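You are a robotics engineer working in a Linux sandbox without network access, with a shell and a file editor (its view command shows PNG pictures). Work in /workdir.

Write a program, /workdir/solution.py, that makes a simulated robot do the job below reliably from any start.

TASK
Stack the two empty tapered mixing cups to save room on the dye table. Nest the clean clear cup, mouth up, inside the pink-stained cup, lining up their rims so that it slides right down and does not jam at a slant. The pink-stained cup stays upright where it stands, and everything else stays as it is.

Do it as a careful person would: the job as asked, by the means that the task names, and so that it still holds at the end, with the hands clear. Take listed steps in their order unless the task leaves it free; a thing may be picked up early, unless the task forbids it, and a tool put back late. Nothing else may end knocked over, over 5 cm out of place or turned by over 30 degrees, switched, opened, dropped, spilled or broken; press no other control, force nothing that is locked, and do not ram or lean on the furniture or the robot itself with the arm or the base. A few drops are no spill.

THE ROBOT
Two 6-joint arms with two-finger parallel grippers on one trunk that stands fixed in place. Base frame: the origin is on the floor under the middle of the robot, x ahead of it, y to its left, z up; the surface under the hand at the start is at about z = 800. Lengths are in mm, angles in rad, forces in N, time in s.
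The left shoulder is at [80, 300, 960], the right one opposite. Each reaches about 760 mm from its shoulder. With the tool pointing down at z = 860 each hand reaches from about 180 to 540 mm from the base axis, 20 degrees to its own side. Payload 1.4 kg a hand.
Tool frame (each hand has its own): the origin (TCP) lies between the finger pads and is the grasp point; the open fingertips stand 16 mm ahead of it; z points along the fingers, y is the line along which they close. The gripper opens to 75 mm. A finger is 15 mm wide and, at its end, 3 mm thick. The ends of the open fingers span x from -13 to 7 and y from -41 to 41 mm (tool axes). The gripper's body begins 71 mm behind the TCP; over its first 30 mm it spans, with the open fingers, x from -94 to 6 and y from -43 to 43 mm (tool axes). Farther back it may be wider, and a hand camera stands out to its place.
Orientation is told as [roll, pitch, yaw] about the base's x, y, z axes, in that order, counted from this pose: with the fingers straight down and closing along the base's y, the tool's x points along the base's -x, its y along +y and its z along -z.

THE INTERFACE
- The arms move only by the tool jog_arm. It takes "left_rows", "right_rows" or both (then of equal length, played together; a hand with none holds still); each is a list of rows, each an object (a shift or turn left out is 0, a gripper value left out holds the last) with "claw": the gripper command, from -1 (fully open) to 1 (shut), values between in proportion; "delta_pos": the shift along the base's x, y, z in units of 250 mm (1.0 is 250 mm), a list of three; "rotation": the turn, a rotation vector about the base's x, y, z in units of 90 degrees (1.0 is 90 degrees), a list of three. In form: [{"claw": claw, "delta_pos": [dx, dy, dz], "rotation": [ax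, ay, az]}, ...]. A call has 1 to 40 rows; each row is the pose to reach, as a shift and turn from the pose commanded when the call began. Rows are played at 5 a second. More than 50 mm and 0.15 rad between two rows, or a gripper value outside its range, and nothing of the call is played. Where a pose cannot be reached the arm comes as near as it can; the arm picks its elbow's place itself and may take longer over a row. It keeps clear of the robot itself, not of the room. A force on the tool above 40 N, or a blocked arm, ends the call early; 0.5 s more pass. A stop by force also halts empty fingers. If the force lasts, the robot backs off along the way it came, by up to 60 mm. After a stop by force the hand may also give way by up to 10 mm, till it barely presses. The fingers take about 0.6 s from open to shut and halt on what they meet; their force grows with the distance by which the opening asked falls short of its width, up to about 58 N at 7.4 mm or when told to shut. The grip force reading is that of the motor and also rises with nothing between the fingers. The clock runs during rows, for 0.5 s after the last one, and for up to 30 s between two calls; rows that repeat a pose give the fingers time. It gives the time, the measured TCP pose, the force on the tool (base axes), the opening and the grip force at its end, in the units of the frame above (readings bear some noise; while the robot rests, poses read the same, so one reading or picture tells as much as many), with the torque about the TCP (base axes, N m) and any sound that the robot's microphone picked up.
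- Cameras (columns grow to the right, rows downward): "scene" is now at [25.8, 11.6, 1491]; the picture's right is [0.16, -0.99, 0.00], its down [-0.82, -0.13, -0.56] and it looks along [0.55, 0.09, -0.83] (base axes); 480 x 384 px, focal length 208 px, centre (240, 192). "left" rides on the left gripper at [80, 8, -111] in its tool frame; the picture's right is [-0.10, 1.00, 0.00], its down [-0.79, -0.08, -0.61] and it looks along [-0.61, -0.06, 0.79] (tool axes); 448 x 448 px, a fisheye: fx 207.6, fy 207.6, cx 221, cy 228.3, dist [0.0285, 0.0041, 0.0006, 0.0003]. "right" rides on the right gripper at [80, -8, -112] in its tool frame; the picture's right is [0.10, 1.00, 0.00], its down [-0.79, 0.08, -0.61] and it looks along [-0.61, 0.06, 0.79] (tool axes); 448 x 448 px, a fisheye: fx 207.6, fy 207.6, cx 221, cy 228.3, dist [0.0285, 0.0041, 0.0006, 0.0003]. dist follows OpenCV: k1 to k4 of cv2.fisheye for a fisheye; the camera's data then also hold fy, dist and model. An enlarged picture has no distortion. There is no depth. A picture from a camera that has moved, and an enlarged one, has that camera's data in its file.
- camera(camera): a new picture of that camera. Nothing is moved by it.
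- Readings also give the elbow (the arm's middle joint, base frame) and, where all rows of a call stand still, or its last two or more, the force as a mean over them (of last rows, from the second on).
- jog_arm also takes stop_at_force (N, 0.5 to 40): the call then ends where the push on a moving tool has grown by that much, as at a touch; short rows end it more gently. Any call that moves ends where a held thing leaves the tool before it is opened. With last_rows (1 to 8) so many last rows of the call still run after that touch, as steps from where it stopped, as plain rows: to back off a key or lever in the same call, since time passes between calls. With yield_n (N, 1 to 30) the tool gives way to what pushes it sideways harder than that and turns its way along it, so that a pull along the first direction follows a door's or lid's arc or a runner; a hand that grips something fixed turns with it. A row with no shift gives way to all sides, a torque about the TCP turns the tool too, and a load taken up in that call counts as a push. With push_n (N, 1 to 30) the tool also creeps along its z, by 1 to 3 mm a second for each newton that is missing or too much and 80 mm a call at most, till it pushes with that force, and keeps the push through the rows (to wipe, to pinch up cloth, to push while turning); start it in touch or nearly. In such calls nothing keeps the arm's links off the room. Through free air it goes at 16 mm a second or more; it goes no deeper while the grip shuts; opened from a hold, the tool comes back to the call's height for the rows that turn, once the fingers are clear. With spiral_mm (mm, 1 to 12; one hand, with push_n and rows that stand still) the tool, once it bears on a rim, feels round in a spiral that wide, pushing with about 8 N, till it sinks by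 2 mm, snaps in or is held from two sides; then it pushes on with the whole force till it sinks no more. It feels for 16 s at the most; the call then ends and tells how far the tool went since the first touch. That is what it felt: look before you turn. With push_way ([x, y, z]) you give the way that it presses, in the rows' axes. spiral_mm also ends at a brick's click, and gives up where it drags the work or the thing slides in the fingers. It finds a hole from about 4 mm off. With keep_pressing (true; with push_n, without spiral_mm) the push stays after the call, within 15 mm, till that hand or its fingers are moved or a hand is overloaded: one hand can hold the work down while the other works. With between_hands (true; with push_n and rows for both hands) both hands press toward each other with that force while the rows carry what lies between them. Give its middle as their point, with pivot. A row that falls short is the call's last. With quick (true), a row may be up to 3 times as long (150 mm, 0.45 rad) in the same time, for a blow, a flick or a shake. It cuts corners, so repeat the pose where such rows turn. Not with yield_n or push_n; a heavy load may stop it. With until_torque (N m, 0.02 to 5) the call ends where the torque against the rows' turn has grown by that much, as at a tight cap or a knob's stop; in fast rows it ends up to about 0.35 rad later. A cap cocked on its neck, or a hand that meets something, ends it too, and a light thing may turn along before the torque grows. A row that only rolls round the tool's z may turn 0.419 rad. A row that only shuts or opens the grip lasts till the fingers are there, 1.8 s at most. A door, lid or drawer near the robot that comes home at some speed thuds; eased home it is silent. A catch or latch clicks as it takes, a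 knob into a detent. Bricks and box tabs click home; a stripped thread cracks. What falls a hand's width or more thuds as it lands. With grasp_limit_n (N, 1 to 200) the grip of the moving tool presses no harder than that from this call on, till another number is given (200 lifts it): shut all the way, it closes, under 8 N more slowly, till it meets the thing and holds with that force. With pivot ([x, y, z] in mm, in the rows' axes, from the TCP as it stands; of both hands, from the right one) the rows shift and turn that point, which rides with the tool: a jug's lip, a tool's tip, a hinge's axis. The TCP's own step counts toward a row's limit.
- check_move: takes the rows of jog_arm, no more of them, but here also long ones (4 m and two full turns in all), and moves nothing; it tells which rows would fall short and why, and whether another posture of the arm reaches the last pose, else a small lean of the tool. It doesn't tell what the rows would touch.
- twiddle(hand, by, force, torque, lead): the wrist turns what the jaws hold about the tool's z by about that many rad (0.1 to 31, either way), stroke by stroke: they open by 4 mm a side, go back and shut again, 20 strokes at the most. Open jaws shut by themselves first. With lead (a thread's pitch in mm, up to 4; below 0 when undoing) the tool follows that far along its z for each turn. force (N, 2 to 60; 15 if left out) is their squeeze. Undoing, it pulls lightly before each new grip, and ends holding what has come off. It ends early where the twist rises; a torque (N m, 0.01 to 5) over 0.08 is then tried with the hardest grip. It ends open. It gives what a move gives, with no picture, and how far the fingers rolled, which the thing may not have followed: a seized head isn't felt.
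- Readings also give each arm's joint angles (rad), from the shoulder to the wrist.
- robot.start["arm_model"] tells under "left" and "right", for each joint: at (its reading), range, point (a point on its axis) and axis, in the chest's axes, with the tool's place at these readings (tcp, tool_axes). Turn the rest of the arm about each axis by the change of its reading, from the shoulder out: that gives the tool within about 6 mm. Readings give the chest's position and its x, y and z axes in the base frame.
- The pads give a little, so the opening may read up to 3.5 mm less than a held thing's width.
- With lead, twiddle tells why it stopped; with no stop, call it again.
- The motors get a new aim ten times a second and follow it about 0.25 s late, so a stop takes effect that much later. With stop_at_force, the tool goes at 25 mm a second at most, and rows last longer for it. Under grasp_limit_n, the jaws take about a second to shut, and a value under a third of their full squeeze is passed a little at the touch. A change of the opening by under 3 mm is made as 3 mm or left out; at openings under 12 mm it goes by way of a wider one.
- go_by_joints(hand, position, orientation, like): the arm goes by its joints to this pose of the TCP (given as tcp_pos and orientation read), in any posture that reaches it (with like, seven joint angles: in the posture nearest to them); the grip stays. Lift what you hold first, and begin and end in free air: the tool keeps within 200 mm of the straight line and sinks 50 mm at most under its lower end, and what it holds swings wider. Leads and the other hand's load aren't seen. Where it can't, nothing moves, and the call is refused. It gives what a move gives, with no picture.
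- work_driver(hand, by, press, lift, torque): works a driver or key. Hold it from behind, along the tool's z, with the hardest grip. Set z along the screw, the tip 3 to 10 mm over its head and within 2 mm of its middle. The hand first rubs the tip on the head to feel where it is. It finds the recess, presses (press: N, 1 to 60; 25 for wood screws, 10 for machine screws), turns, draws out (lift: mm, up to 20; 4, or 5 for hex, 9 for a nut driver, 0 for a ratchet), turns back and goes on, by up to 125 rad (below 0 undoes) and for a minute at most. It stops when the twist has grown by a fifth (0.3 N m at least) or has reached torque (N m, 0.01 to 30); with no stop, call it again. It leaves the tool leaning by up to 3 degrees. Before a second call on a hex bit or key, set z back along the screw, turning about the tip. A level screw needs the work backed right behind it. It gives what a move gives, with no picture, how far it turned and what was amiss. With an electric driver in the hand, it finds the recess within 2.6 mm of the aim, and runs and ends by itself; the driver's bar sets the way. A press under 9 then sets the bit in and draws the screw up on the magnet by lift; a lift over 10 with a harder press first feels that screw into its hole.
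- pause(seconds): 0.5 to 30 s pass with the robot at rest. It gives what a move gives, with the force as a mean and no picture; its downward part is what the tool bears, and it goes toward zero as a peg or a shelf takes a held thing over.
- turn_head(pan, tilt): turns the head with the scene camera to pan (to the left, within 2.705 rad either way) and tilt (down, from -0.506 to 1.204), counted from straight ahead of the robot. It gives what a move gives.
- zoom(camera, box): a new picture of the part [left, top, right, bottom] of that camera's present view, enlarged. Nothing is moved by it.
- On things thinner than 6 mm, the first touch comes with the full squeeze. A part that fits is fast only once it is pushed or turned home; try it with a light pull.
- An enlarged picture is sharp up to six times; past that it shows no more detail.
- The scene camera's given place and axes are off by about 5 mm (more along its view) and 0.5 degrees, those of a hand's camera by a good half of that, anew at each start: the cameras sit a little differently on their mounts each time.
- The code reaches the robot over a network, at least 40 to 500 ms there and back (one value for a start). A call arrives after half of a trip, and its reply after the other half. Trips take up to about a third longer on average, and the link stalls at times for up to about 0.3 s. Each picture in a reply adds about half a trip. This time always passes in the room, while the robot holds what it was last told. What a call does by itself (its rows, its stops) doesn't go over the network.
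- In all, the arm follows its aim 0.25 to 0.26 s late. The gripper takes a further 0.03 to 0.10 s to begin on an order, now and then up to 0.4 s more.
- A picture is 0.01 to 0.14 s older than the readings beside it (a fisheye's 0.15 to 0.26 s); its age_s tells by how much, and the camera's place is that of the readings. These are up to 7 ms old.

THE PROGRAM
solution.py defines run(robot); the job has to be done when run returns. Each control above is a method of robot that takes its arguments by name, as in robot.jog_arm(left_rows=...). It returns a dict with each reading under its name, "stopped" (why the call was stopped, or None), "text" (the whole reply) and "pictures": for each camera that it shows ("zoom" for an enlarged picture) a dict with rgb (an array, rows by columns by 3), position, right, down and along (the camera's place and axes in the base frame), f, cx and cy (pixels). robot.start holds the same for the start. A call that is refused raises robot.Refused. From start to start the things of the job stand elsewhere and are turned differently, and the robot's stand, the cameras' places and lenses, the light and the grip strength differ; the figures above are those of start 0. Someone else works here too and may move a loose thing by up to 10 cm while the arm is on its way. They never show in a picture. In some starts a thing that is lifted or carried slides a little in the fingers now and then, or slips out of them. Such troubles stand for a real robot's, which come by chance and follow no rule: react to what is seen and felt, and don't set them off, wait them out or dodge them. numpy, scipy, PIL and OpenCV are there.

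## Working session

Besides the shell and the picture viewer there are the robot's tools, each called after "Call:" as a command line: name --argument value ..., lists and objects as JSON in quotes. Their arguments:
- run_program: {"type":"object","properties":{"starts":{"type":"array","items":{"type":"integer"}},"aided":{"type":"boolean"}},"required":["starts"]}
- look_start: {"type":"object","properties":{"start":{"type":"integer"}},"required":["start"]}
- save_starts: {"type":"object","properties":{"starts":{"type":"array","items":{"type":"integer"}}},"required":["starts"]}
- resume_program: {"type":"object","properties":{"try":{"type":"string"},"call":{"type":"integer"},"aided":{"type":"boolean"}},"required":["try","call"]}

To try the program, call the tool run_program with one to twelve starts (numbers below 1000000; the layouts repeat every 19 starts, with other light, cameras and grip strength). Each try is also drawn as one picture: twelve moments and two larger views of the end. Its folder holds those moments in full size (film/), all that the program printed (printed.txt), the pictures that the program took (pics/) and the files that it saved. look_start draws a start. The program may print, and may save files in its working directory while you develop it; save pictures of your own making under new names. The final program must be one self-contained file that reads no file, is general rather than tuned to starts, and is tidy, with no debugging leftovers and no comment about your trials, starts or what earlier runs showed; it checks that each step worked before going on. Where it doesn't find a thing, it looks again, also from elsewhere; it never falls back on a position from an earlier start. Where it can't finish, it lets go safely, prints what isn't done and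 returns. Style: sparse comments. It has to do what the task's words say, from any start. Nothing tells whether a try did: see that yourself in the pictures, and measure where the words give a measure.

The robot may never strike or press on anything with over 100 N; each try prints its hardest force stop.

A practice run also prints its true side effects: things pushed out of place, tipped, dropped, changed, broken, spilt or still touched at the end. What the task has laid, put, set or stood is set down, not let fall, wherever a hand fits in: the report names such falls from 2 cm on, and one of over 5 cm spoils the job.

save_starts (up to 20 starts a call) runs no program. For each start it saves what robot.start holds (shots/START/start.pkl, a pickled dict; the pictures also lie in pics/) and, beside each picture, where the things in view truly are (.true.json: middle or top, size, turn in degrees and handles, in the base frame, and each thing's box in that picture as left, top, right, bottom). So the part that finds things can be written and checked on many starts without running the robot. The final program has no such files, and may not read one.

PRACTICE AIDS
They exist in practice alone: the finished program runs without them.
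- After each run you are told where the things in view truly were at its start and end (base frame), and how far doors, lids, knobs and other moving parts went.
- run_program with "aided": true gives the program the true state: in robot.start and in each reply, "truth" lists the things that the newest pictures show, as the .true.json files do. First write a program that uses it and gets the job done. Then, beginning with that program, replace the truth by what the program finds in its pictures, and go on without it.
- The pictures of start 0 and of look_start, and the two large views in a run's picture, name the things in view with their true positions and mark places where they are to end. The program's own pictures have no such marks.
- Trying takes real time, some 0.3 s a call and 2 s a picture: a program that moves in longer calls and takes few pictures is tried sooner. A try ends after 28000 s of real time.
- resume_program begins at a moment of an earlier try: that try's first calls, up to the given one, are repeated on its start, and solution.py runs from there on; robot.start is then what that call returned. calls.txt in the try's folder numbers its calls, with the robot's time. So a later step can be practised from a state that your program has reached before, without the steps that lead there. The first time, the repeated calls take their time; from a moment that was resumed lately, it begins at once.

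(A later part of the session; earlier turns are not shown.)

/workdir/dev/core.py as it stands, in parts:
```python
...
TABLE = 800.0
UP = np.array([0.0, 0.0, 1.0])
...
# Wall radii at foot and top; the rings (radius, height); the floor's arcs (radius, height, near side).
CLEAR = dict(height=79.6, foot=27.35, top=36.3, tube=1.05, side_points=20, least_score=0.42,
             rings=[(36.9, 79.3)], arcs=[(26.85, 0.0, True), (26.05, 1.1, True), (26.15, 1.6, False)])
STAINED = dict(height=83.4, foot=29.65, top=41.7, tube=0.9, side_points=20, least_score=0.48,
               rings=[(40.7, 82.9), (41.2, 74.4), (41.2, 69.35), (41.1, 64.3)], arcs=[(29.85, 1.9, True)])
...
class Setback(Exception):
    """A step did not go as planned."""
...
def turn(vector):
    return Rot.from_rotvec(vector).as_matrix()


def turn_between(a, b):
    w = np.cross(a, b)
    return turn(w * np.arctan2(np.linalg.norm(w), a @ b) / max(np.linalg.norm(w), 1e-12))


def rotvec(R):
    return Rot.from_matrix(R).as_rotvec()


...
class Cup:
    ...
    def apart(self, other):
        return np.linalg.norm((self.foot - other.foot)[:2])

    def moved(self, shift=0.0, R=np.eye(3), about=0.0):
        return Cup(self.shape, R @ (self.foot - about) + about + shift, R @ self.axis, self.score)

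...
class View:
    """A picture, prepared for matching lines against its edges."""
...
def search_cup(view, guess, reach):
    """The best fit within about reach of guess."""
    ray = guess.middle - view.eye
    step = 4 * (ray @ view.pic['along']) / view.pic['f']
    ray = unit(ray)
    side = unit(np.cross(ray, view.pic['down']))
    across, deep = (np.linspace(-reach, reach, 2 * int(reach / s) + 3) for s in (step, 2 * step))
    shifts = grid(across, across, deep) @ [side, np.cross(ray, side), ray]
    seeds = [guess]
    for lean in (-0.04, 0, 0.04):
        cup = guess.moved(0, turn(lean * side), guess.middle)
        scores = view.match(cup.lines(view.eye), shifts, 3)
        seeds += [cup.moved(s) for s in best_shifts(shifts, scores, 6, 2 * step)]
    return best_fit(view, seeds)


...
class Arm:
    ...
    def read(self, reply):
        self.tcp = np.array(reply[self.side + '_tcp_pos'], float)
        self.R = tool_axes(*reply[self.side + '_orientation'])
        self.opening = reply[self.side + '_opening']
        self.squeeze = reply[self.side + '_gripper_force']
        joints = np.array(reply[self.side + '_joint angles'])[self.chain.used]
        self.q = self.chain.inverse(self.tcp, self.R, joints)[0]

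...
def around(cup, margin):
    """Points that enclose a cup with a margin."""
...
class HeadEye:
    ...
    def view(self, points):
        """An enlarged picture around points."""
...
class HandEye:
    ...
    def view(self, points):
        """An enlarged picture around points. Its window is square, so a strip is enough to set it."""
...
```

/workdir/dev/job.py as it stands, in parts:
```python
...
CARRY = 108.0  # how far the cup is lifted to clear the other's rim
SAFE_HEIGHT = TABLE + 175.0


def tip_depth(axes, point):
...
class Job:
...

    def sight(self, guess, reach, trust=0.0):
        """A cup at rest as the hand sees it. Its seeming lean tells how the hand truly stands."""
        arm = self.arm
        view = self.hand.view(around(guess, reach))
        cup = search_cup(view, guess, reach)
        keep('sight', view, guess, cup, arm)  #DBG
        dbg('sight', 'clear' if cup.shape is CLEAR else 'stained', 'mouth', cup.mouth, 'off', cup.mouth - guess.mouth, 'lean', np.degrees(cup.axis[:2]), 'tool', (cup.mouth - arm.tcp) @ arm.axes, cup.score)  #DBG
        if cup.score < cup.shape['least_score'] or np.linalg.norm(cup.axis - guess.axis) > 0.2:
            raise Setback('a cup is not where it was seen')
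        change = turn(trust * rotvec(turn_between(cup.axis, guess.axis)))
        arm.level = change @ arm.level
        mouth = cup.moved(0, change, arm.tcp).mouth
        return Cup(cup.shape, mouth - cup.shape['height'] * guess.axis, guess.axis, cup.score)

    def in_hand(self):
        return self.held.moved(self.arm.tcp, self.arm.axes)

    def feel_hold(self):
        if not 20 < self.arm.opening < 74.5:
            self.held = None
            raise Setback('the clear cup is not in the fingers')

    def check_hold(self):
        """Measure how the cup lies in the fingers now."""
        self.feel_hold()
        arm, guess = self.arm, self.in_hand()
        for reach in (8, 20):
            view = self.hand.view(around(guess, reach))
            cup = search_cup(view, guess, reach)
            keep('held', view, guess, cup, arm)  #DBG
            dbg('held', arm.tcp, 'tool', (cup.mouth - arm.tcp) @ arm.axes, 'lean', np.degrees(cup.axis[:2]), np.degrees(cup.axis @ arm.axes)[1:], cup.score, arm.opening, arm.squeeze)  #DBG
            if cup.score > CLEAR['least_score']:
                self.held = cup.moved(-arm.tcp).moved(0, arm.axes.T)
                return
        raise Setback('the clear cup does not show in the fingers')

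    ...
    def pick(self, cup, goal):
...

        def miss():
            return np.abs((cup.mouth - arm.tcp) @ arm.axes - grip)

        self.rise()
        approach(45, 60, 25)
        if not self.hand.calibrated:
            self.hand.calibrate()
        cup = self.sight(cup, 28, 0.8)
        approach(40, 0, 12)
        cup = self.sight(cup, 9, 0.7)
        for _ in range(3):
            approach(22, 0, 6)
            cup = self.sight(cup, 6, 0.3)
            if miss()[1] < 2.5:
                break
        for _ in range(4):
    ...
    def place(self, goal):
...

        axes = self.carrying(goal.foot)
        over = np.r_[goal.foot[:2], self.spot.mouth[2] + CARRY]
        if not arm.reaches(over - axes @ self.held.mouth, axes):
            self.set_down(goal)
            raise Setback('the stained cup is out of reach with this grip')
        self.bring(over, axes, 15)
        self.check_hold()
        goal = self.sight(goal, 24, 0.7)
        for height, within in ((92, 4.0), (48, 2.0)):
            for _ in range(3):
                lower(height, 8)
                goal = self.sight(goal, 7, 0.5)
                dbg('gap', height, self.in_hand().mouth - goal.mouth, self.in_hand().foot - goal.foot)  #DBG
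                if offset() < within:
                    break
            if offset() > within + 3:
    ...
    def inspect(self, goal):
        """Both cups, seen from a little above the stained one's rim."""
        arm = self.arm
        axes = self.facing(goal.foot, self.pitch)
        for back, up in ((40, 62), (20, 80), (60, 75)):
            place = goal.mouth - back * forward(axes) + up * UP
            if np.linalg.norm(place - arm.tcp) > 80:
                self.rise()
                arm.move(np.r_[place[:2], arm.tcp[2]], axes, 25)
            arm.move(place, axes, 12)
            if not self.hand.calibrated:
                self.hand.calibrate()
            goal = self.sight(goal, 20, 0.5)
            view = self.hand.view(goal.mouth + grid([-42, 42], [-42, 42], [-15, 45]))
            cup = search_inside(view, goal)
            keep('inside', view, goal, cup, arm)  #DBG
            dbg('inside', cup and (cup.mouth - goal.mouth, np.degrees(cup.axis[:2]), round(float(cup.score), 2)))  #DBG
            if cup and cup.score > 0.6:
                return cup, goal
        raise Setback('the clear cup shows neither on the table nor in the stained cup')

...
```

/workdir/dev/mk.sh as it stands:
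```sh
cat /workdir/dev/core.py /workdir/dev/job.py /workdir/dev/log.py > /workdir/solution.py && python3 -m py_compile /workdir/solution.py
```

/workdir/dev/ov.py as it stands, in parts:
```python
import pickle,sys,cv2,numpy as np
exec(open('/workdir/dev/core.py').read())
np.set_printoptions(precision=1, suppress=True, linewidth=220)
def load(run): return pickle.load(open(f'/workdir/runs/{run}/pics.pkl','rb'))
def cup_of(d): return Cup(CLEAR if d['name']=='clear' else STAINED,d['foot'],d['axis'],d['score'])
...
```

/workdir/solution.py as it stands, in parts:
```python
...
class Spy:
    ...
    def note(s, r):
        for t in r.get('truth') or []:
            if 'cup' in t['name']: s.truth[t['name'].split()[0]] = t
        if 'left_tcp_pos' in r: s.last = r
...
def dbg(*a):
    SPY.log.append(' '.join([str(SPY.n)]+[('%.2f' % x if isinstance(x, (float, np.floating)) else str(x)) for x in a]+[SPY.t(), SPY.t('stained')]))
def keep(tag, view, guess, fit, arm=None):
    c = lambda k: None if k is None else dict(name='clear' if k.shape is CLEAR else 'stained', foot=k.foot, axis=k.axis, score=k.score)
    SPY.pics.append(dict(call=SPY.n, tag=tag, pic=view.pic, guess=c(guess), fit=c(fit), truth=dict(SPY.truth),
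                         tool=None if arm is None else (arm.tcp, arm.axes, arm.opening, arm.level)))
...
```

```bash
cd /workdir; for s in 56 59; do grep -E "sight|held|calib" runs/018_start$s/log.txt | sed -E 's/ \[[^]]*\]//g; s/(mouth|off|lean|tool) ?//g' | awk '{printf "%s:%s:%s  ", $1,$2,($2=="sight"?$4:$3)} END {print ""}'; done; python3 dev/ov.py 4 330 018_start56:9r,11,15,24 018_start59:9r,18,21,30
```

```text
8:calib:0.89  9:sight:0.62  11:sight:0.53  13:sight:0.55  15:sight:0.48  18:held:0.60  21:held:0.56  22:sight:0.53  24:held:0.60  25:sight:0.55  27:held:0.55  28:sight:0.65  30:held:0.63  31:sight:0.60  35:sight:0.64  
8:calib:0.89  9:sight:0.61  11:sight:0.61  13:sight:0.57  15:sight:0.54  18:held:0.61  21:held:0.52  22:sight:0.61  24:held:0.52  25:sight:0.61  27:held:0.47  28:sight:0.65  30:held:0.49  31:sight:0.65  35:sight:0.70  
```

View /tmp/a.png

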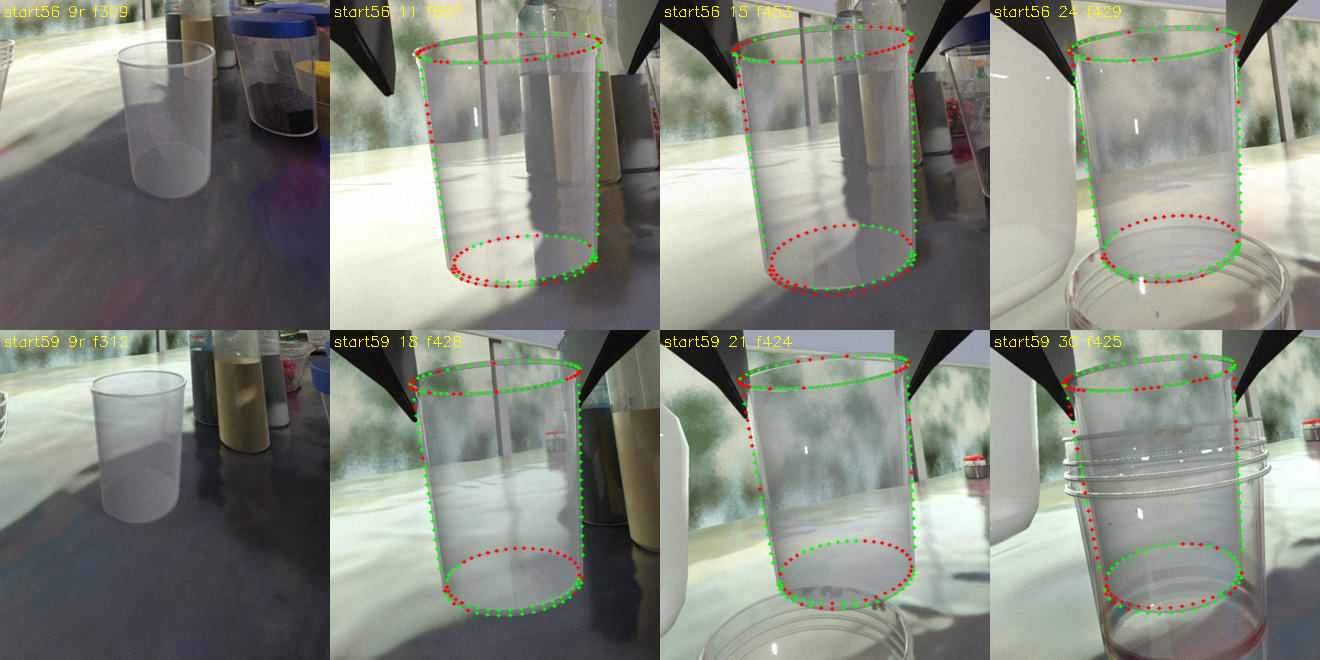

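```bash
cd /workdir; nproc; cat > dev/t5.py <<'EOF'
import sys,glob,pickle
from multiprocessing import Pool
exec(open('/workdir/dev/ov.py').read().split("if __name__")[0])
cv2.setNumThreads(1)
def job(run):
    D=pickle.load(open(run+'/pics.pkl','rb')); out=[]; rng=np.random.default_rng(abs(hash(run))%1000)
    for name,reach in (('clear',28),('stained',24)):
        d=[d for d in D if d['tag']=='sight' and d['fit']['name']==name][0]
        v=View(d['pic']); true=cup_of(d['fit']); true=Cup(true.shape,true.mouth-true.shape['height']*UP,UP,true.score)
        for r in (25,35,45,55,70):
            a=rng.uniform(0,2*np.pi); g=true.moved([r*np.cos(a),r*np.sin(a),rng.normal(0,6)])
            c=search_cup(v,g,reach)
            out.append((name,r,true.score,c.score,np.linalg.norm(c.mouth-true.mouth),np.linalg.norm(c.axis-UP)))
    return out
if __name__=='__main__':
    runs=[r for r in sorted(glob.glob('/workdir/runs/01[78]_*')) if glob.glob(r+'/pics.pkl')]
    R=sum(Pool().map(job,runs),[])
    for name in ('clear','stained'):
        print(name,'true',np.sort(np.round(100*np.array([x[2] for x in R if x[0]==name and x[1]==25]))).astype(int))
        for r in (25,35,45,55,70):
            X=[x for x in R if x[0]==name and x[1]==r]
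            print(r,'found',sum(x[4]<3 for x in X),'false',sorted([(int(100*x[3]),int(x[4])) for x in X if x[4]>=3 and x[5]<0.2],reverse=True)[:8])
EOF
OMP_NUM_THREADS=1 OPENBLAS_NUM_THREADS=1 python3 dev/t5.py
```

```text
2
Still running in the background as job /tmp/bash_jobs.1000/9f1fafd75b73 (pid 3647).
```

```bash
ps aux --sort=-%cpu | head -5; cat /tmp/bash_jobs.1000/9f1fafd75b73/stdout /tmp/bash_jobs.1000/9f1fafd75b73/stderr; free -m
```

```text
USER       PID %CPU %MEM    VSZ   RSS TTY      STAT START   TIME COMMAND
root         1  0.3  0.3  65632 13524 ?        S<Ll 16:06   0:21 /process_api --firecracker-init --addr 0.0.0.0:2024 --max-ws-buffer-size 32768 --block-local-connections --log-vsock-port 5002 --control-vsock-port 5001 --listen-vsock-port 2024 --tcp-readiness-only --auth-required
root      3660  0.1  0.0      0     0 ?        I    17:50   0:00 [kdamond.0]
2
               total        used        free      shared  buff/cache   available
Mem:            3984         325        3727          13         111        3659
Swap:              0           0           0
```

```bash
kill -- -$(cat /tmp/bash_jobs.1000/9f1fafd75b73/pid); dmesg 2>/dev/null | tail -3; cd /workdir; sed -i 's/R=sum(Pool().map(job,runs),\[\])/R=sum(map(job,runs),[]); import resource; print(resource.getrusage(0).ru_maxrss)/' dev/t5.py; time OMP_NUM_THREADS=1 OPENBLAS_NUM_THREADS=1 timeout 500 python3 dev/t5.py
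```

```text
bash:  3706 Killed                     OMP_NUM_THREADS=1 OPENBLAS_NUM_THREADS=1 timeout 500 python3 dev/t5.py

real	1m10.742s
user	0m53.956s
sys	0m16.436s
```

```bash
cd /workdir; python3 - <<'EOF'
c=open('dev/core.py').read()
c=c.replace("step = 4 * (ray @ view.pic['along']) / view.pic['f']","step = max(4 * (ray @ view.pic['along']) / view.pic['f'], reach / 14)")
open('dev/core.py','w').write(c)
EOF
time OMP_NUM_THREADS=1 OPENBLAS_NUM_THREADS=1 timeout 550 python3 dev/t5.py
```

```text
495752
clear true [60 61 62 62 62 62 62 63 63 64 64 64 65 65 66 67 67 67 68 68 70 70 70]
25 found 23 false []
35 found 19 false [(42, 79), (39, 66), (38, 20), (36, 23)]
45 found 8 false [(46, 83), (45, 26), (43, 83), (43, 80), (42, 27), (40, 103), (37, 59), (36, 76)]
55 found 6 false [(44, 77), (43, 20), (39, 38), (36, 126), (36, 44), (35, 74), (35, 71), (34, 73)]
70 found 3 false [(46, 68), (45, 94), (45, 77), (40, 106), (39, 57), (39, 40), (38, 116), (38, 102)]
stained true [53 54 58 58 59 61 61 63 63 64 64 66 67 67 68 68 70 70 72 75 75 76 78]
25 found 23 false []
35 found 13 false [(44, 7), (34, 28), (33, 27), (33, 16), (33, 13), (32, 22), (32, 18), (31, 6)]
45 found 7 false [(49, 7), (48, 8), (47, 6), (46, 12), (46, 9), (33, 24), (31, 15), (28, 21)]
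55 found 0 false [(46, 3), (41, 21), (37, 29), (35, 11), (31, 34), (27, 36), (26, 44), (24, 47)]
70 found 0 false [(38, 19), (32, 16), (31, 61), (29, 63), (28, 83), (27, 45), (26, 93), (25, 74)]
real	4m25.090s
user	3m56.004s
sys	0m28.608s
```

```bash
cd /workdir; python3 - <<'EOF'
c=open('dev/core.py').read()
c=c.replace("side_points=20, least_score=0.42,","side_points=20, find_score=0.52, track_score=0.37,").replace("side_points=20, least_score=0.48,","side_points=20, find_score=0.48, track_score=0.44,")
open('dev/core.py','w').write(c)
j=open('dev/job.py').read()
old=j[j.index("    def sight(self"):j.index("    def in_hand")]
new='''    def sight(self, guess, reach, trust=0.0):
        """A cup at rest as the hand sees it. Its seeming lean tells how the hand truly stands."""
        arm = self.arm
        for reach in (reach, FAR):
            view = self.hand.view(around(guess, reach))
            cup = search_cup(view, guess, reach)
            keep('sight', view, guess, cup, arm)  #DBG
            dbg('sight', 'clear' if cup.shape is CLEAR else 'stained', 'mouth', cup.mouth, 'off', cup.mouth - guess.mouth, 'lean', np.degrees(cup.axis[:2]), 'tool', (cup.mouth - arm.tcp) @ arm.axes, cup.score)  #DBG
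            good = cup.score > cup.shape['find_score' if reach == FAR else 'track_score']
            if good and cup.apart(guess) < reach + 3 and np.linalg.norm(cup.axis - guess.axis) < 0.2:
                break
            if cup.score > 0.4:
                guess = guess.moved((cup.mouth - guess.mouth) * [1, 1, 0])
        else:
            raise Setback('a cup is not where it was seen')
        change = turn(trust * rotvec(turn_between(cup.axis, guess.axis)))
        arm.level = change @ arm.level
        mouth = cup.moved(0, change, arm.tcp).mouth
        return Cup(cup.shape, mouth - cup.shape['height'] * guess.axis, guess.axis, cup.score)

'''
j=j.replace(old,new)
j=j.replace("SAFE_HEIGHT = TABLE + 175.0\n","SAFE_HEIGHT = TABLE + 175.0\nFAR = 26  # how far a cup may be off when the hand first looks at it\n")
j=j.replace("self.sight(cup, 28, 0.8)","self.sight(cup, FAR, 0.8)").replace("self.sight(goal, 24, 0.7)","self.sight(goal, FAR, 0.7)").replace("self.sight(goal, 20, 0.5)","self.sight(goal, FAR, 0.5)")
j=j.replace("CLEAR['least_score']","CLEAR['track_score']")
open('dev/job.py','w').write(j)
EOF
cat > dev/drop.py <<'EOF'

def _jog(s, **k):
    rows = k['left_rows']
    if 'rng' not in s.__dict__:
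        s.rng = np.random.default_rng(int(s.start['pictures']['scene']['rgb'].sum()) % 9973); s.when = s.rng.choice(DROP_AT); s.k = -1
    if s.k >= 0 or rows[0].get('claw') == 1: s.k += 1
    if s.k == s.when:
        i = int(s.rng.integers(1, len(rows)-2)); rows = rows+rows[-1:]*8
        k['left_rows'] = [dict(r, claw=-1 if i <= n < i+4 else 1) for n, r in enumerate(rows)]
        s.log.append(f'DROP in move {s.k} row {i} of {len(rows)-8}')
    r = s.r.jog_arm(**k); s.n += 1; s.note(r)
    if r.get('stopped'): dbg('STOP', r['stopped'][:140])
    return r
Spy.jog_arm = _jog
DROP_AT = [2, 2, 3, 3, 3, 4]
EOF
sh dev/mk.sh; sed -i 's/for _ in range(3):\n        if succeeds/XX/' solution.py; cat dev/drop.py >> solution.py; python3 -m py_compile solution.py
```

```text
(no output)
```

Call:
run_program --starts '[0,1,2,5,6,7,9,10]' --aided true

```text
start 0: the program ran to its end; ended at 129 s after 58 calls; force stops 0; side effects: none; picture: runs/019_start0/film.png
truly, at the start (base frame, mm): clear mixing cup middle [587.0, -89.0, 840.0], turned -42.0 degrees; stained mixing cup middle [652.0, 102.0, 841.0], turned 152.0 degrees; jar lid middle [401.0, -250.0, 888.0], turned -90.0 degrees; white cotton square middle [464.0, 282.0, 801.0], its own corners [[330.0, 403.0, 802.0], [338.0, 166.0, 801.0], [581.0, 169.0, 801.0], [574.0, 406.0, 802.0]], 100% lying open; lemon yellow dye jar middle [401.0, -250.0, 846.0], turned -90.0 degrees; jar lid middle [449.0, -317.0, 888.0], turned -90.0 degrees; turquoise dye jar middle [449.0, -317.0, 846.0], turned -90.0 degrees; jar lid middle [427.0, -168.0, 888.0], turned -90.0 degrees; fuchsia dye jar middle [427.0, -168.0, 846.0], turned -90.0 degrees; round dye tub middle [446.0, -451.0, 846.0], turned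 -80.0 degrees; pink cloth bundle middle [446.0, -452.0, 834.0]; fuchsia dye bottle middle [556.0, -286.0, 885.0], turned -90.0 degrees; yellow dye bottle middle [552.0, -217.0, 885.0], turned -90.0 degrees; nozzle cap middle [556.0, -286.0, 982.0], turned -90.0 degrees; nozzle cap middle [552.0, -217.0, 982.0], turned -90.0 degrees; turquoise dye bottle middle [610.0, -245.0, 885.0], turned -90.0 degrees
truly, at the end (base frame, mm): clear mixing cup middle [652.0, 102.0, 848.0], turned -27.0 degrees; stained mixing cup middle [652.0, 102.0, 841.0], turned 152.0 degrees; jar lid middle [401.0, -250.0, 888.0], turned -90.0 degrees; lemon yellow dye jar middle [401.0, -250.0, 846.0], turned -90.0 degrees; jar lid middle [449.0, -317.0, 888.0], turned -90.0 degrees; turquoise dye jar middle [449.0, -317.0, 846.0], turned -90.0 degrees; white cotton square middle [464.0, 282.0, 801.0], its own corners [[330.0, 403.0, 802.0], [338.0, 166.0, 801.0], [581.0, 169.0, 801.0], [574.0, 406.0, 802.0]], 100% lying open; jar lid middle [427.0, -168.0, 888.0], turned -90.0 degrees; fuchsia dye jar middle [427.0, -168.0, 846.0], turned -90.0 degrees; round dye tub middle [446.0, -451.0, 846.0], turned -80.0 degrees; pink cloth bundle middle [446.0, -452.0, 834.0]; fuchsia dye bottle middle [556.0, -286.0, 885.0], turned -90.0 degrees; yellow dye bottle middle [552.0, -217.0, 885.0], turned -90.0 degrees; nozzle cap middle [556.0, -286.0, 982.0], turned -90.0 degrees; nozzle cap middle [552.0, -217.0, 982.0], turned -90.0 degrees; turquoise dye bottle middle [610.0, -245.0, 885.0], turned -90.0 degrees
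The clear cup is nested in the pink-stained cup.

start 1: the program ran to its end; ended at 209 s after 124 calls; force stops 0; side effects: cup tipped; picture: runs/019_start1/film.png
truly, at the start (base frame, mm): clear mixing cup middle [535.0, -111.0, 840.0], turned -117.0 degrees; stained mixing cup middle [617.0, 25.0, 841.0], turned -145.0 degrees; white cotton square middle [464.0, 282.0, 801.0], its own corners [[330.0, 403.0, 802.0], [338.0, 166.0, 801.0], [581.0, 169.0, 801.0], [574.0, 406.0, 802.0]], 100% lying open; jar lid middle [401.0, -250.0, 888.0], turned -90.0 degrees; lemon yellow dye jar middle [401.0, -250.0, 846.0], turned -90.0 degrees; jar lid middle [449.0, -317.0, 888.0], turned -90.0 degrees; turquoise dye jar middle [449.0, -317.0, 846.0], turned -90.0 degrees; jar lid middle [427.0, -168.0, 888.0], turned -90.0 degrees; fuchsia dye jar middle [427.0, -168.0, 846.0], turned -90.0 degrees; round dye tub middle [446.0, -451.0, 846.0], turned -80.0 degrees; pink cloth bundle middle [446.0, -452.0, 834.0]; fuchsia dye bottle middle [556.0, -286.0, 885.0], turned -90.0 degrees; yellow dye bottle middle [552.0, -217.0, 885.0], turned -90.0 degrees; nozzle cap middle [556.0, -286.0, 982.0], turned -90.0 degrees; nozzle cap middle [552.0, -217.0, 982.0], turned -90.0 degrees; turquoise dye bottle middle [610.0, -245.0, 885.0], turned -90.0 degrees
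truly, at the end (base frame, mm): clear mixing cup middle [550.0, -136.0, 832.0], turned 169.0 degrees; stained mixing cup middle [617.0, 25.0, 841.0], turned -145.0 degrees; jar lid middle [401.0, -250.0, 888.0], turned -90.0 degrees; lemon yellow dye jar middle [401.0, -250.0, 846.0], turned -90.0 degrees; jar lid middle [449.0, -317.0, 888.0], turned -90.0 degrees; turquoise dye jar middle [449.0, -317.0, 846.0], turned -90.0 degrees; white cotton square middle [464.0, 282.0, 801.0], its own corners [[330.0, 403.0, 802.0], [338.0, 166.0, 801.0], [581.0, 169.0, 801.0], [574.0, 406.0, 802.0]], 100% lying open; jar lid middle [427.0, -168.0, 888.0], turned -90.0 degrees; fuchsia dye jar middle [427.0, -168.0, 846.0], turned -90.0 degrees; round dye tub middle [446.0, -451.0, 846.0], turned -80.0 degrees; pink cloth bundle middle [446.0, -452.0, 834.0]; fuchsia dye bottle middle [556.0, -286.0, 885.0], turned -90.0 degrees; yellow dye bottle middle [552.0, -217.0, 885.0], turned -90.0 degrees; nozzle cap middle [556.0, -286.0, 982.0], turned -90.0 degrees; nozzle cap middle [552.0, -217.0, 982.0], turned -90.0 degrees; turquoise dye bottle middle [610.0, -245.0, 885.0], turned -90.0 degrees
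The clear cup is nested in the pink-stained cup.

start 2: the program ran to its end; ended at 135 s after 62 calls; force stops 0; side effects: none; picture: runs/019_start2/film.png
truly, at the start (base frame, mm): clear mixing cup middle [570.0, -144.0, 840.0], turned -173.0 degrees; stained mixing cup middle [598.0, -18.0, 841.0], turned -92.0 degrees; jar lid middle [401.0, -300.0, 888.0], turned -90.0 degrees; lemon yellow dye jar middle [401.0, -300.0, 846.0], turned -90.0 degrees; white cotton square middle [464.0, 232.0, 801.0], its own corners [[330.0, 353.0, 802.0], [338.0, 116.0, 801.0], [581.0, 119.0, 801.0], [574.0, 356.0, 802.0]], 100% lying open; jar lid middle [427.0, -218.0, 888.0], turned -90.0 degrees; fuchsia dye jar middle [427.0, -218.0, 846.0], turned -90.0 degrees; turquoise dye jar middle [449.0, -367.0, 846.0], turned -90.0 degrees; yellow dye bottle middle [552.0, -267.0, 885.0], turned -90.0 degrees; round dye tub middle [446.0, -501.0, 846.0], turned -80.0 degrees; pink cloth bundle middle [446.0, -502.0, 834.0]; fuchsia dye bottle middle [556.0, -336.0, 885.0], turned -90.0 degrees; nozzle cap middle [552.0, -267.0, 982.0], turned -90.0 degrees; nozzle cap middle [556.0, -336.0, 982.0], turned -90.0 degrees; turquoise dye bottle middle [610.0, -295.0, 885.0], turned -90.0 degrees; nozzle cap middle [610.0, -295.0, 982.0], turned -90.0 degrees
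truly, at the end (base frame, mm): clear mixing cup middle [596.0, -18.0, 850.0], turned 178.0 degrees; stained mixing cup middle [596.0, -18.0, 841.0], turned -90.0 degrees; jar lid middle [401.0, -300.0, 888.0], turned -90.0 degrees; lemon yellow dye jar middle [401.0, -300.0, 846.0], turned -90.0 degrees; jar lid middle [427.0, -218.0, 888.0], turned -90.0 degrees; fuchsia dye jar middle [427.0, -218.0, 846.0], turned -90.0 degrees; turquoise dye jar middle [449.0, -367.0, 846.0], turned -90.0 degrees; white cotton square middle [464.0, 232.0, 801.0], its own corners [[330.0, 353.0, 802.0], [338.0, 116.0, 801.0], [581.0, 119.0, 801.0], [574.0, 356.0, 802.0]], 100% lying open; yellow dye bottle middle [552.0, -267.0, 885.0], turned -90.0 degrees; round dye tub middle [446.0, -501.0, 846.0], turned -80.0 degrees; pink cloth bundle middle [446.0, -502.0, 834.0]; fuchsia dye bottle middle [556.0, -336.0, 885.0], turned -90.0 degrees; nozzle cap middle [552.0, -267.0, 982.0], turned -90.0 degrees; nozzle cap middle [556.0, -336.0, 982.0], turned -90.0 degrees; turquoise dye bottle middle [610.0, -295.0, 885.0], turned -90.0 degrees; nozzle cap middle [610.0, -295.0, 982.0], turned -90.0 degrees
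The clear cup is nested in the pink-stained cup.

start 5: the program ran to its end; ended at 142 s after 68 calls; force stops 0; side effects: none; picture: runs/019_start5/film.png
truly, at the start (base frame, mm): clear mixing cup middle [526.0, -10.0, 840.0], turned -26.0 degrees; stained mixing cup middle [648.0, 51.0, 841.0], turned 53.0 degrees; jar lid middle [499.0, -267.0, 888.0], turned -90.0 degrees; turquoise dye jar middle [499.0, -267.0, 846.0], turned -90.0 degrees; jar lid middle [451.0, -200.0, 888.0], turned -90.0 degrees; lemon yellow dye jar middle [451.0, -200.0, 846.0], turned -90.0 degrees; round dye tub middle [496.0, -401.0, 846.0], turned -80.0 degrees; white cotton square middle [514.0, 332.0, 801.0], its own corners [[380.0, 453.0, 802.0], [388.0, 216.0, 801.0], [631.0, 219.0, 801.0], [624.0, 456.0, 802.0]], 100% lying open; pink cloth bundle middle [496.0, -402.0, 834.0]; jar lid middle [477.0, -118.0, 888.0], turned -90.0 degrees; fuchsia dye jar middle [477.0, -118.0, 846.0], turned -90.0 degrees; fuchsia dye bottle middle [606.0, -236.0, 885.0], turned -90.0 degrees; nozzle cap middle [606.0, -236.0, 982.0], turned -90.0 degrees; yellow dye bottle middle [602.0, -167.0, 885.0], turned -90.0 degrees; nozzle cap middle [602.0, -167.0, 982.0], turned -90.0 degrees; red nozzle tip middle [602.0, -167.0, 1003.0], turned -90.0 degrees
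truly, at the end (base frame, mm): clear mixing cup middle [646.0, 52.0, 848.0], turned -25.0 degrees; stained mixing cup middle [646.0, 52.0, 841.0], turned 53.0 degrees; jar lid middle [499.0, -267.0, 888.0], turned -90.0 degrees; turquoise dye jar middle [499.0, -267.0, 846.0], turned -90.0 degrees; jar lid middle [451.0, -200.0, 888.0], turned -90.0 degrees; lemon yellow dye jar middle [451.0, -200.0, 846.0], turned -90.0 degrees; round dye tub middle [496.0, -401.0, 846.0], turned -80.0 degrees; pink cloth bundle middle [496.0, -402.0, 834.0]; white cotton square middle [514.0, 332.0, 801.0], its own corners [[380.0, 453.0, 802.0], [388.0, 216.0, 801.0], [631.0, 219.0, 801.0], [624.0, 456.0, 802.0]], 100% lying open; jar lid middle [477.0, -118.0, 888.0], turned -90.0 degrees; fuchsia dye jar middle [477.0, -118.0, 846.0], turned -90.0 degrees; fuchsia dye bottle middle [606.0, -236.0, 885.0], turned -90.0 degrees; nozzle cap middle [606.0, -236.0, 982.0], turned -90.0 degrees; yellow dye bottle middle [602.0, -167.0, 885.0], turned -90.0 degrees; nozzle cap middle [602.0, -167.0, 982.0], turned -90.0 degrees; red nozzle tip middle [602.0, -167.0, 1003.0], turned -90.0 degrees
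The clear cup is nested in the pink-stained cup.

start 6: the program ran to its end; ended at 129 s after 59 calls; force stops 0; side effects: none; picture: runs/019_start6/film.png
truly, at the start (base frame, mm): clear mixing cup middle [515.0, 19.0, 840.0], turned -5.0 degrees; stained mixing cup middle [611.0, 133.0, 841.0], turned -29.0 degrees; white cotton square middle [464.0, 332.0, 801.0], its own corners [[330.0, 453.0, 802.0], [338.0, 216.0, 801.0], [581.0, 219.0, 801.0], [574.0, 456.0, 802.0]], 100% lying open; jar lid middle [401.0, -200.0, 888.0], turned -90.0 degrees; lemon yellow dye jar middle [401.0, -200.0, 846.0], turned -90.0 degrees; jar lid middle [449.0, -267.0, 888.0], turned -90.0 degrees; turquoise dye jar middle [449.0, -267.0, 846.0], turned -90.0 degrees; round dye tub middle [446.0, -401.0, 846.0], turned -80.0 degrees; pink cloth bundle middle [446.0, -402.0, 834.0]; jar lid middle [427.0, -118.0, 888.0], turned -90.0 degrees; fuchsia dye jar middle [427.0, -118.0, 846.0], turned -90.0 degrees; fuchsia dye bottle middle [556.0, -236.0, 885.0], turned -90.0 degrees; nozzle cap middle [556.0, -236.0, 982.0], turned -90.0 degrees; yellow dye bottle middle [552.0, -167.0, 885.0], turned -90.0 degrees; nozzle cap middle [552.0, -167.0, 982.0], turned -90.0 degrees; red nozzle tip middle [552.0, -167.0, 1003.0], turned -90.0 degrees
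truly, at the end (base frame, mm): clear mixing cup middle [611.0, 133.0, 849.0], turned 3.0 degrees; stained mixing cup middle [611.0, 133.0, 841.0], turned -29.0 degrees; jar lid middle [401.0, -200.0, 888.0], turned -90.0 degrees; lemon yellow dye jar middle [401.0, -200.0, 846.0], turned -90.0 degrees; jar lid middle [449.0, -267.0, 888.0], turned -90.0 degrees; turquoise dye jar middle [449.0, -267.0, 846.0], turned -90.0 degrees; round dye tub middle [446.0, -401.0, 846.0], turned -80.0 degrees; pink cloth bundle middle [446.0, -402.0, 834.0]; white cotton square middle [464.0, 332.0, 801.0], its own corners [[330.0, 453.0, 802.0], [338.0, 216.0, 801.0], [581.0, 219.0, 801.0], [574.0, 456.0, 802.0]], 100% lying open; jar lid middle [427.0, -118.0, 888.0], turned -90.0 degrees; fuchsia dye jar middle [427.0, -118.0, 846.0], turned -90.0 degrees; fuchsia dye bottle middle [556.0, -236.0, 885.0], turned -90.0 degrees; nozzle cap middle [556.0, -236.0, 982.0], turned -90.0 degrees; yellow dye bottle middle [552.0, -167.0, 885.0], turned -90.0 degrees; nozzle cap middle [552.0, -167.0, 982.0], turned -90.0 degrees; red nozzle tip middle [552.0, -167.0, 1003.0], turned -90.0 degrees
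The clear cup is nested in the pink-stained cup.

start 7: the program ran to its end; ended at 132 s after 59 calls; force stops 0; side effects: none; picture: runs/019_start7/film.png
truly, at the start (base frame, mm): clear mixing cup middle [519.0, -117.0, 840.0], turned -91.0 degrees; stained mixing cup middle [638.0, -15.0, 841.0], turned 47.0 degrees; jar lid middle [401.0, -300.0, 888.0], turned -90.0 degrees; lemon yellow dye jar middle [401.0, -300.0, 846.0], turned -90.0 degrees; white cotton square middle [464.0, 232.0, 801.0], its own corners [[330.0, 353.0, 802.0], [338.0, 116.0, 801.0], [581.0, 119.0, 801.0], [574.0, 356.0, 802.0]], 100% lying open; jar lid middle [427.0, -218.0, 888.0], turned -90.0 degrees; fuchsia dye jar middle [427.0, -218.0, 846.0], turned -90.0 degrees; jar lid middle [449.0, -367.0, 888.0], turned -90.0 degrees; turquoise dye jar middle [449.0, -367.0, 846.0], turned -90.0 degrees; round dye tub middle [446.0, -501.0, 846.0], turned -80.0 degrees; yellow dye bottle middle [552.0, -267.0, 885.0], turned -90.0 degrees; pink cloth bundle middle [446.0, -502.0, 834.0]; fuchsia dye bottle middle [556.0, -336.0, 885.0], turned -90.0 degrees; nozzle cap middle [552.0, -267.0, 982.0], turned -90.0 degrees; nozzle cap middle [556.0, -336.0, 982.0], turned -90.0 degrees; turquoise dye bottle middle [610.0, -295.0, 885.0], turned -90.0 degrees
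truly, at the end (base frame, mm): clear mixing cup middle [638.0, -15.0, 849.0], turned -74.0 degrees; stained mixing cup middle [638.0, -15.0, 841.0], turned 47.0 degrees; jar lid middle [401.0, -300.0, 888.0], turned -90.0 degrees; lemon yellow dye jar middle [401.0, -300.0, 846.0], turned -90.0 degrees; jar lid middle [427.0, -218.0, 888.0], turned -90.0 degrees; fuchsia dye jar middle [427.0, -218.0, 846.0], turned -90.0 degrees; jar lid middle [449.0, -367.0, 888.0], turned -90.0 degrees; turquoise dye jar middle [449.0, -367.0, 846.0], turned -90.0 degrees; white cotton square middle [464.0, 232.0, 801.0], its own corners [[330.0, 353.0, 802.0], [338.0, 116.0, 801.0], [581.0, 119.0, 801.0], [574.0, 356.0, 802.0]], 100% lying open; yellow dye bottle middle [552.0, -267.0, 885.0], turned -90.0 degrees; round dye tub middle [446.0, -501.0, 846.0], turned -80.0 degrees; pink cloth bundle middle [446.0, -502.0, 834.0]; fuchsia dye bottle middle [556.0, -336.0, 885.0], turned -90.0 degrees; nozzle cap middle [552.0, -267.0, 982.0], turned -90.0 degrees; nozzle cap middle [556.0, -336.0, 982.0], turned -90.0 degrees; turquoise dye bottle middle [610.0, -295.0, 885.0], turned -90.0 degrees
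The clear cup is nested in the pink-stained cup.

start 9: the program ran to its end; ended at 127 s after 58 calls; force stops 0; side effects: none; picture: runs/019_start9/film.png
truly, at the start (base frame, mm): clear mixing cup middle [470.0, 1.0, 840.0], turned 71.0 degrees; stained mixing cup middle [593.0, 48.0, 841.0], turned -81.0 degrees; white cotton square middle [464.0, 332.0, 801.0], its own corners [[330.0, 453.0, 802.0], [338.0, 216.0, 801.0], [581.0, 219.0, 801.0], [574.0, 456.0, 802.0]], 100% lying open; jar lid middle [401.0, -200.0, 888.0], turned -90.0 degrees; lemon yellow dye jar middle [401.0, -200.0, 846.0], turned -90.0 degrees; jar lid middle [449.0, -267.0, 888.0], turned -90.0 degrees; turquoise dye jar middle [449.0, -267.0, 846.0], turned -90.0 degrees; round dye tub middle [446.0, -401.0, 846.0], turned -80.0 degrees; pink cloth bundle middle [446.0, -402.0, 834.0]; jar lid middle [427.0, -118.0, 888.0], turned -90.0 degrees; fuchsia dye jar middle [427.0, -118.0, 846.0], turned -90.0 degrees; fuchsia dye bottle middle [556.0, -236.0, 885.0], turned -90.0 degrees; nozzle cap middle [556.0, -236.0, 982.0], turned -90.0 degrees; yellow dye bottle middle [552.0, -167.0, 885.0], turned -90.0 degrees; nozzle cap middle [552.0, -167.0, 982.0], turned -90.0 degrees; red nozzle tip middle [552.0, -167.0, 1003.0], turned -90.0 degrees
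truly, at the end (base frame, mm): clear mixing cup middle [593.0, 48.0, 849.0], turned 81.0 degrees; stained mixing cup middle [593.0, 48.0, 841.0], turned -81.0 degrees; jar lid middle [401.0, -200.0, 888.0], turned -90.0 degrees; lemon yellow dye jar middle [401.0, -200.0, 846.0], turned -90.0 degrees; jar lid middle [449.0, -267.0, 888.0], turned -90.0 degrees; turquoise dye jar middle [449.0, -267.0, 846.0], turned -90.0 degrees; round dye tub middle [446.0, -401.0, 846.0], turned -80.0 degrees; pink cloth bundle middle [446.0, -402.0, 834.0]; white cotton square middle [464.0, 332.0, 801.0], its own corners [[330.0, 453.0, 802.0], [338.0, 216.0, 801.0], [581.0, 219.0, 801.0], [574.0, 456.0, 802.0]], 100% lying open; jar lid middle [427.0, -118.0, 888.0], turned -90.0 degrees; fuchsia dye jar middle [427.0, -118.0, 846.0], turned -90.0 degrees; fuchsia dye bottle middle [556.0, -236.0, 885.0], turned -90.0 degrees; nozzle cap middle [556.0, -236.0, 982.0], turned -90.0 degrees; yellow dye bottle middle [552.0, -167.0, 885.0], turned -90.0 degrees; nozzle cap middle [552.0, -167.0, 982.0], turned -90.0 degrees; red nozzle tip middle [552.0, -167.0, 1003.0], turned -90.0 degrees
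The clear cup is nested in the pink-stained cup.

start 10: the program ran to its end; ended at 146 s after 62 calls; force stops 0; side effects: none; picture: runs/019_start10/film.png
truly, at the start (base frame, mm): clear mixing cup middle [500.0, -62.0, 840.0], turned 172.0 degrees; stained mixing cup middle [622.0, 96.0, 841.0], turned -72.0 degrees; jar lid middle [401.0, -250.0, 888.0], turned -90.0 degrees; white cotton square middle [464.0, 282.0, 801.0], its own corners [[330.0, 403.0, 802.0], [338.0, 166.0, 801.0], [581.0, 169.0, 801.0], [574.0, 406.0, 802.0]], 100% lying open; lemon yellow dye jar middle [401.0, -250.0, 846.0], turned -90.0 degrees; jar lid middle [449.0, -317.0, 888.0], turned -90.0 degrees; turquoise dye jar middle [449.0, -317.0, 846.0], turned -90.0 degrees; jar lid middle [427.0, -168.0, 888.0], turned -90.0 degrees; fuchsia dye jar middle [427.0, -168.0, 846.0], turned -90.0 degrees; round dye tub middle [446.0, -451.0, 846.0], turned -80.0 degrees; pink cloth bundle middle [446.0, -452.0, 834.0]; fuchsia dye bottle middle [556.0, -286.0, 885.0], turned -90.0 degrees; yellow dye bottle middle [552.0, -217.0, 885.0], turned -90.0 degrees; nozzle cap middle [556.0, -286.0, 982.0], turned -90.0 degrees; nozzle cap middle [552.0, -217.0, 982.0], turned -90.0 degrees; red nozzle tip middle [552.0, -217.0, 1003.0], turned -90.0 degrees
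truly, at the end (base frame, mm): clear mixing cup middle [622.0, 96.0, 849.0], turned -168.0 degrees; stained mixing cup middle [622.0, 96.0, 841.0], turned -72.0 degrees; jar lid middle [401.0, -250.0, 888.0], turned -90.0 degrees; lemon yellow dye jar middle [401.0, -250.0, 846.0], turned -90.0 degrees; jar lid middle [449.0, -317.0, 888.0], turned -90.0 degrees; turquoise dye jar middle [449.0, -317.0, 846.0], turned -90.0 degrees; white cotton square middle [464.0, 282.0, 801.0], its own corners [[330.0, 403.0, 802.0], [338.0, 166.0, 801.0], [581.0, 169.0, 801.0], [574.0, 406.0, 802.0]], 100% lying open; jar lid middle [427.0, -168.0, 888.0], turned -90.0 degrees; fuchsia dye jar middle [427.0, -168.0, 846.0], turned -90.0 degrees; round dye tub middle [446.0, -451.0, 846.0], turned -80.0 degrees; pink cloth bundle middle [446.0, -452.0, 834.0]; fuchsia dye bottle middle [556.0, -286.0, 885.0], turned -90.0 degrees; yellow dye bottle middle [552.0, -217.0, 885.0], turned -90.0 degrees; nozzle cap middle [556.0, -286.0, 982.0], turned -90.0 degrees; nozzle cap middle [552.0, -217.0, 982.0], turned -90.0 degrees; red nozzle tip middle [552.0, -217.0, 1003.0], turned -90.0 degrees
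The clear cup is nested in the pink-stained cup.
```

```bash
cd /workdir; for s in 0 1 2 5 6 7 9 10; do echo "== $s"; grep -A3 DROP runs/019_start$s/log.txt | cut -c1-130; done; grep -E "inside|SETBACK" runs/019_start1/log.txt | cut -c1-150; python3 dev/ov.py 4 330 019_start1:$(grep inside runs/019_start1/log.txt | tail -1 | awk '{print $1"r,"$1}') 018_start56:36r,36
```

```text
== 0
DROP in move 2 row 2 of 16
19 SETBACK attempt the clear cup is not in the fingers [c [585, -89, 840] t0] [s [652, 102, 841] t0]
26 cand [650.3  99.7 791.5] 0.65 stained 0.74 clear 0.56 [c [585, -89, 840] t0] [s [652, 102, 841] t0]
27 cand [577.7 -90.8 797.3] 0.79 stained 0.28 clear 0.75 [c [585, -89, 840] t0] [s [652, 102, 841] t0]
== 1
DROP in move 3 row 11 of 21
21 held [612.1  17.6 998.1] tool [-1.5  3.1 11.1] lean [-3.8  2. ] [ -0.3 -28.5] 0.24 26.90 0.10 [c [550, -135, 832] t84] [s [617,
22 held [612.1  17.6 998.1] tool [-26.1   7.2  25.1] lean [4.2 0. ] [  1.7 -21.3] 0.32 26.90 0.10 [c [551, -136, 832] t84] [s [617
22 SETBACK attempt the clear cup does not show in the fingers [c [551, -136, 832] t84] [s [617, 25, 841] t0]
== 2
DROP in move 2 row 10 of 16
21 SETBACK attempt the clear cup is not in the fingers [c [570, -148, 840] t0] [s [598, -18, 841] t0]
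28 cand [604.8 -14.  795.2] 0.64 stained 0.69 clear 0.51 [c [570, -148, 840] t0] [s [598, -18, 841] t0]
29 cand [ 571.4 -142.2  801.6] 0.78 stained 0.29 clear 0.74 [c [570, -148, 840] t0] [s [598, -18, 841] t0]
== 5
DROP in move 4 row 1 of 8
23 SETBACK attempt the clear cup is not in the fingers [c [646, 52, 848] t1] [s [646, 52, 841] t0]
30 cand [640.9  53.4 792. ] 0.60 stained 0.68 clear 0.57 [c [646, 52, 848] t1] [s [646, 52, 841] t0]
31 cand [ 462.  -113.9  803.3] 0.51 stained 0.33 clear 0.42 [c [646, 52, 848] t1] [s [646, 52, 841] t0]
== 6
DROP in move 2 row 5 of 16
20 SETBACK attempt the clear cup is not in the fingers [c [513, 20, 840] t0] [s [611, 133, 841] t0]
27 cand [610.7 139.6 800.6] 0.66 stained 0.73 clear 0.53 [c [513, 20, 840] t0] [s [611, 133, 841] t0]
28 cand [505.3  25.2 807.6] 0.82 stained 0.33 clear 0.79 [c [513, 20, 840] t0] [s [611, 133, 841] t0]
== 7
DROP in move 3 row 1 of 21
20 SETBACK attempt the clear cup is not in the fingers [c [520, -116, 840] t0] [s [638, -15, 841] t0]
27 cand [632.8 -21.7 799.9] 0.69 stained 0.72 clear 0.58 [c [520, -116, 840] t0] [s [638, -15, 841] t0]
28 cand [ 509.  -121.5  806.2] 0.82 stained 0.30 clear 0.80 [c [520, -116, 840] t0] [s [638, -15, 841] t0]
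== 9
DROP in move 2 row 9 of 16
19 SETBACK attempt the clear cup is not in the fingers [c [470, 1, 840] t0] [s [593, 48, 841] t0]
26 cand [603.1  56.1 787.4] 0.64 stained 0.71 clear 0.52 [c [470, 1, 840] t0] [s [593, 48, 841] t0]
27 cand [475.    9.5 793. ] 0.81 stained 0.30 clear 0.78 [c [470, 1, 840] t0] [s [593, 48, 841] t0]
== 10
DROP in move 3 row 1 of 28
20 SETBACK attempt the clear cup is not in the fingers [c [498, -62, 840] t0] [s [622, 96, 841] t0]
27 cand [628.5  96.3 804.2] 0.69 stained 0.75 clear 0.57 [c [498, -62, 840] t0] [s [622, 96, 841] t0]
28 cand [497.3 -61.1 809.2] 0.81 stained 0.27 clear 0.75 [c [498, -62, 840] t0] [s [622, 96, 841] t0]
22 SETBACK attempt the clear cup does not show in the fingers [c [551, -136, 832] t84] [s [617, 25, 841] t0]
23 SETBACK recover the clear cup is not in the fingers [c [550, -136, 832] t84] [s [617, 25, 841] t0]
66 inside (array([-1.9,  1.9,  4. ]), array([4.5, 0.7]), 0.46) [c [550, -136, 832] t84] [s [617, 25, 841] t0]
69 inside (array([ 4.7,  0.6, 32.4]), array([ 0.8, -0. ]), 0.42) [c [550, -136, 832] t84] [s [617, 25, 841] t0]
72 inside (array([-5.3,  1.7, 29.3]), array([-0.6,  0.5]), 0.34) [c [550, -136, 832] t84] [s [617, 25, 841] t0]
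72 SETBACK attempt the clear cup shows neither on the table nor in the stained cup [c [550, -136, 832] t84] [s [617, 25, 841] t0]
116 inside (array([-2. ,  0. ,  3.5]), array([ 0.3, -0.5]), 0.46) [c [550, -136, 832] t84] [s [617, 25, 841] t0]
119 inside (array([-4.6,  9.2, 37.7]), array([-0.5,  2.1]), 0.38) [c [550, -136, 832] t84] [s [617, 25, 841] t0]
122 inside (array([-1.7,  2.4,  3.1]), array([ 1.9, -0.1]), 0.61) [c [550, -136, 832] t84] [s [617, 25, 841] t0]
```

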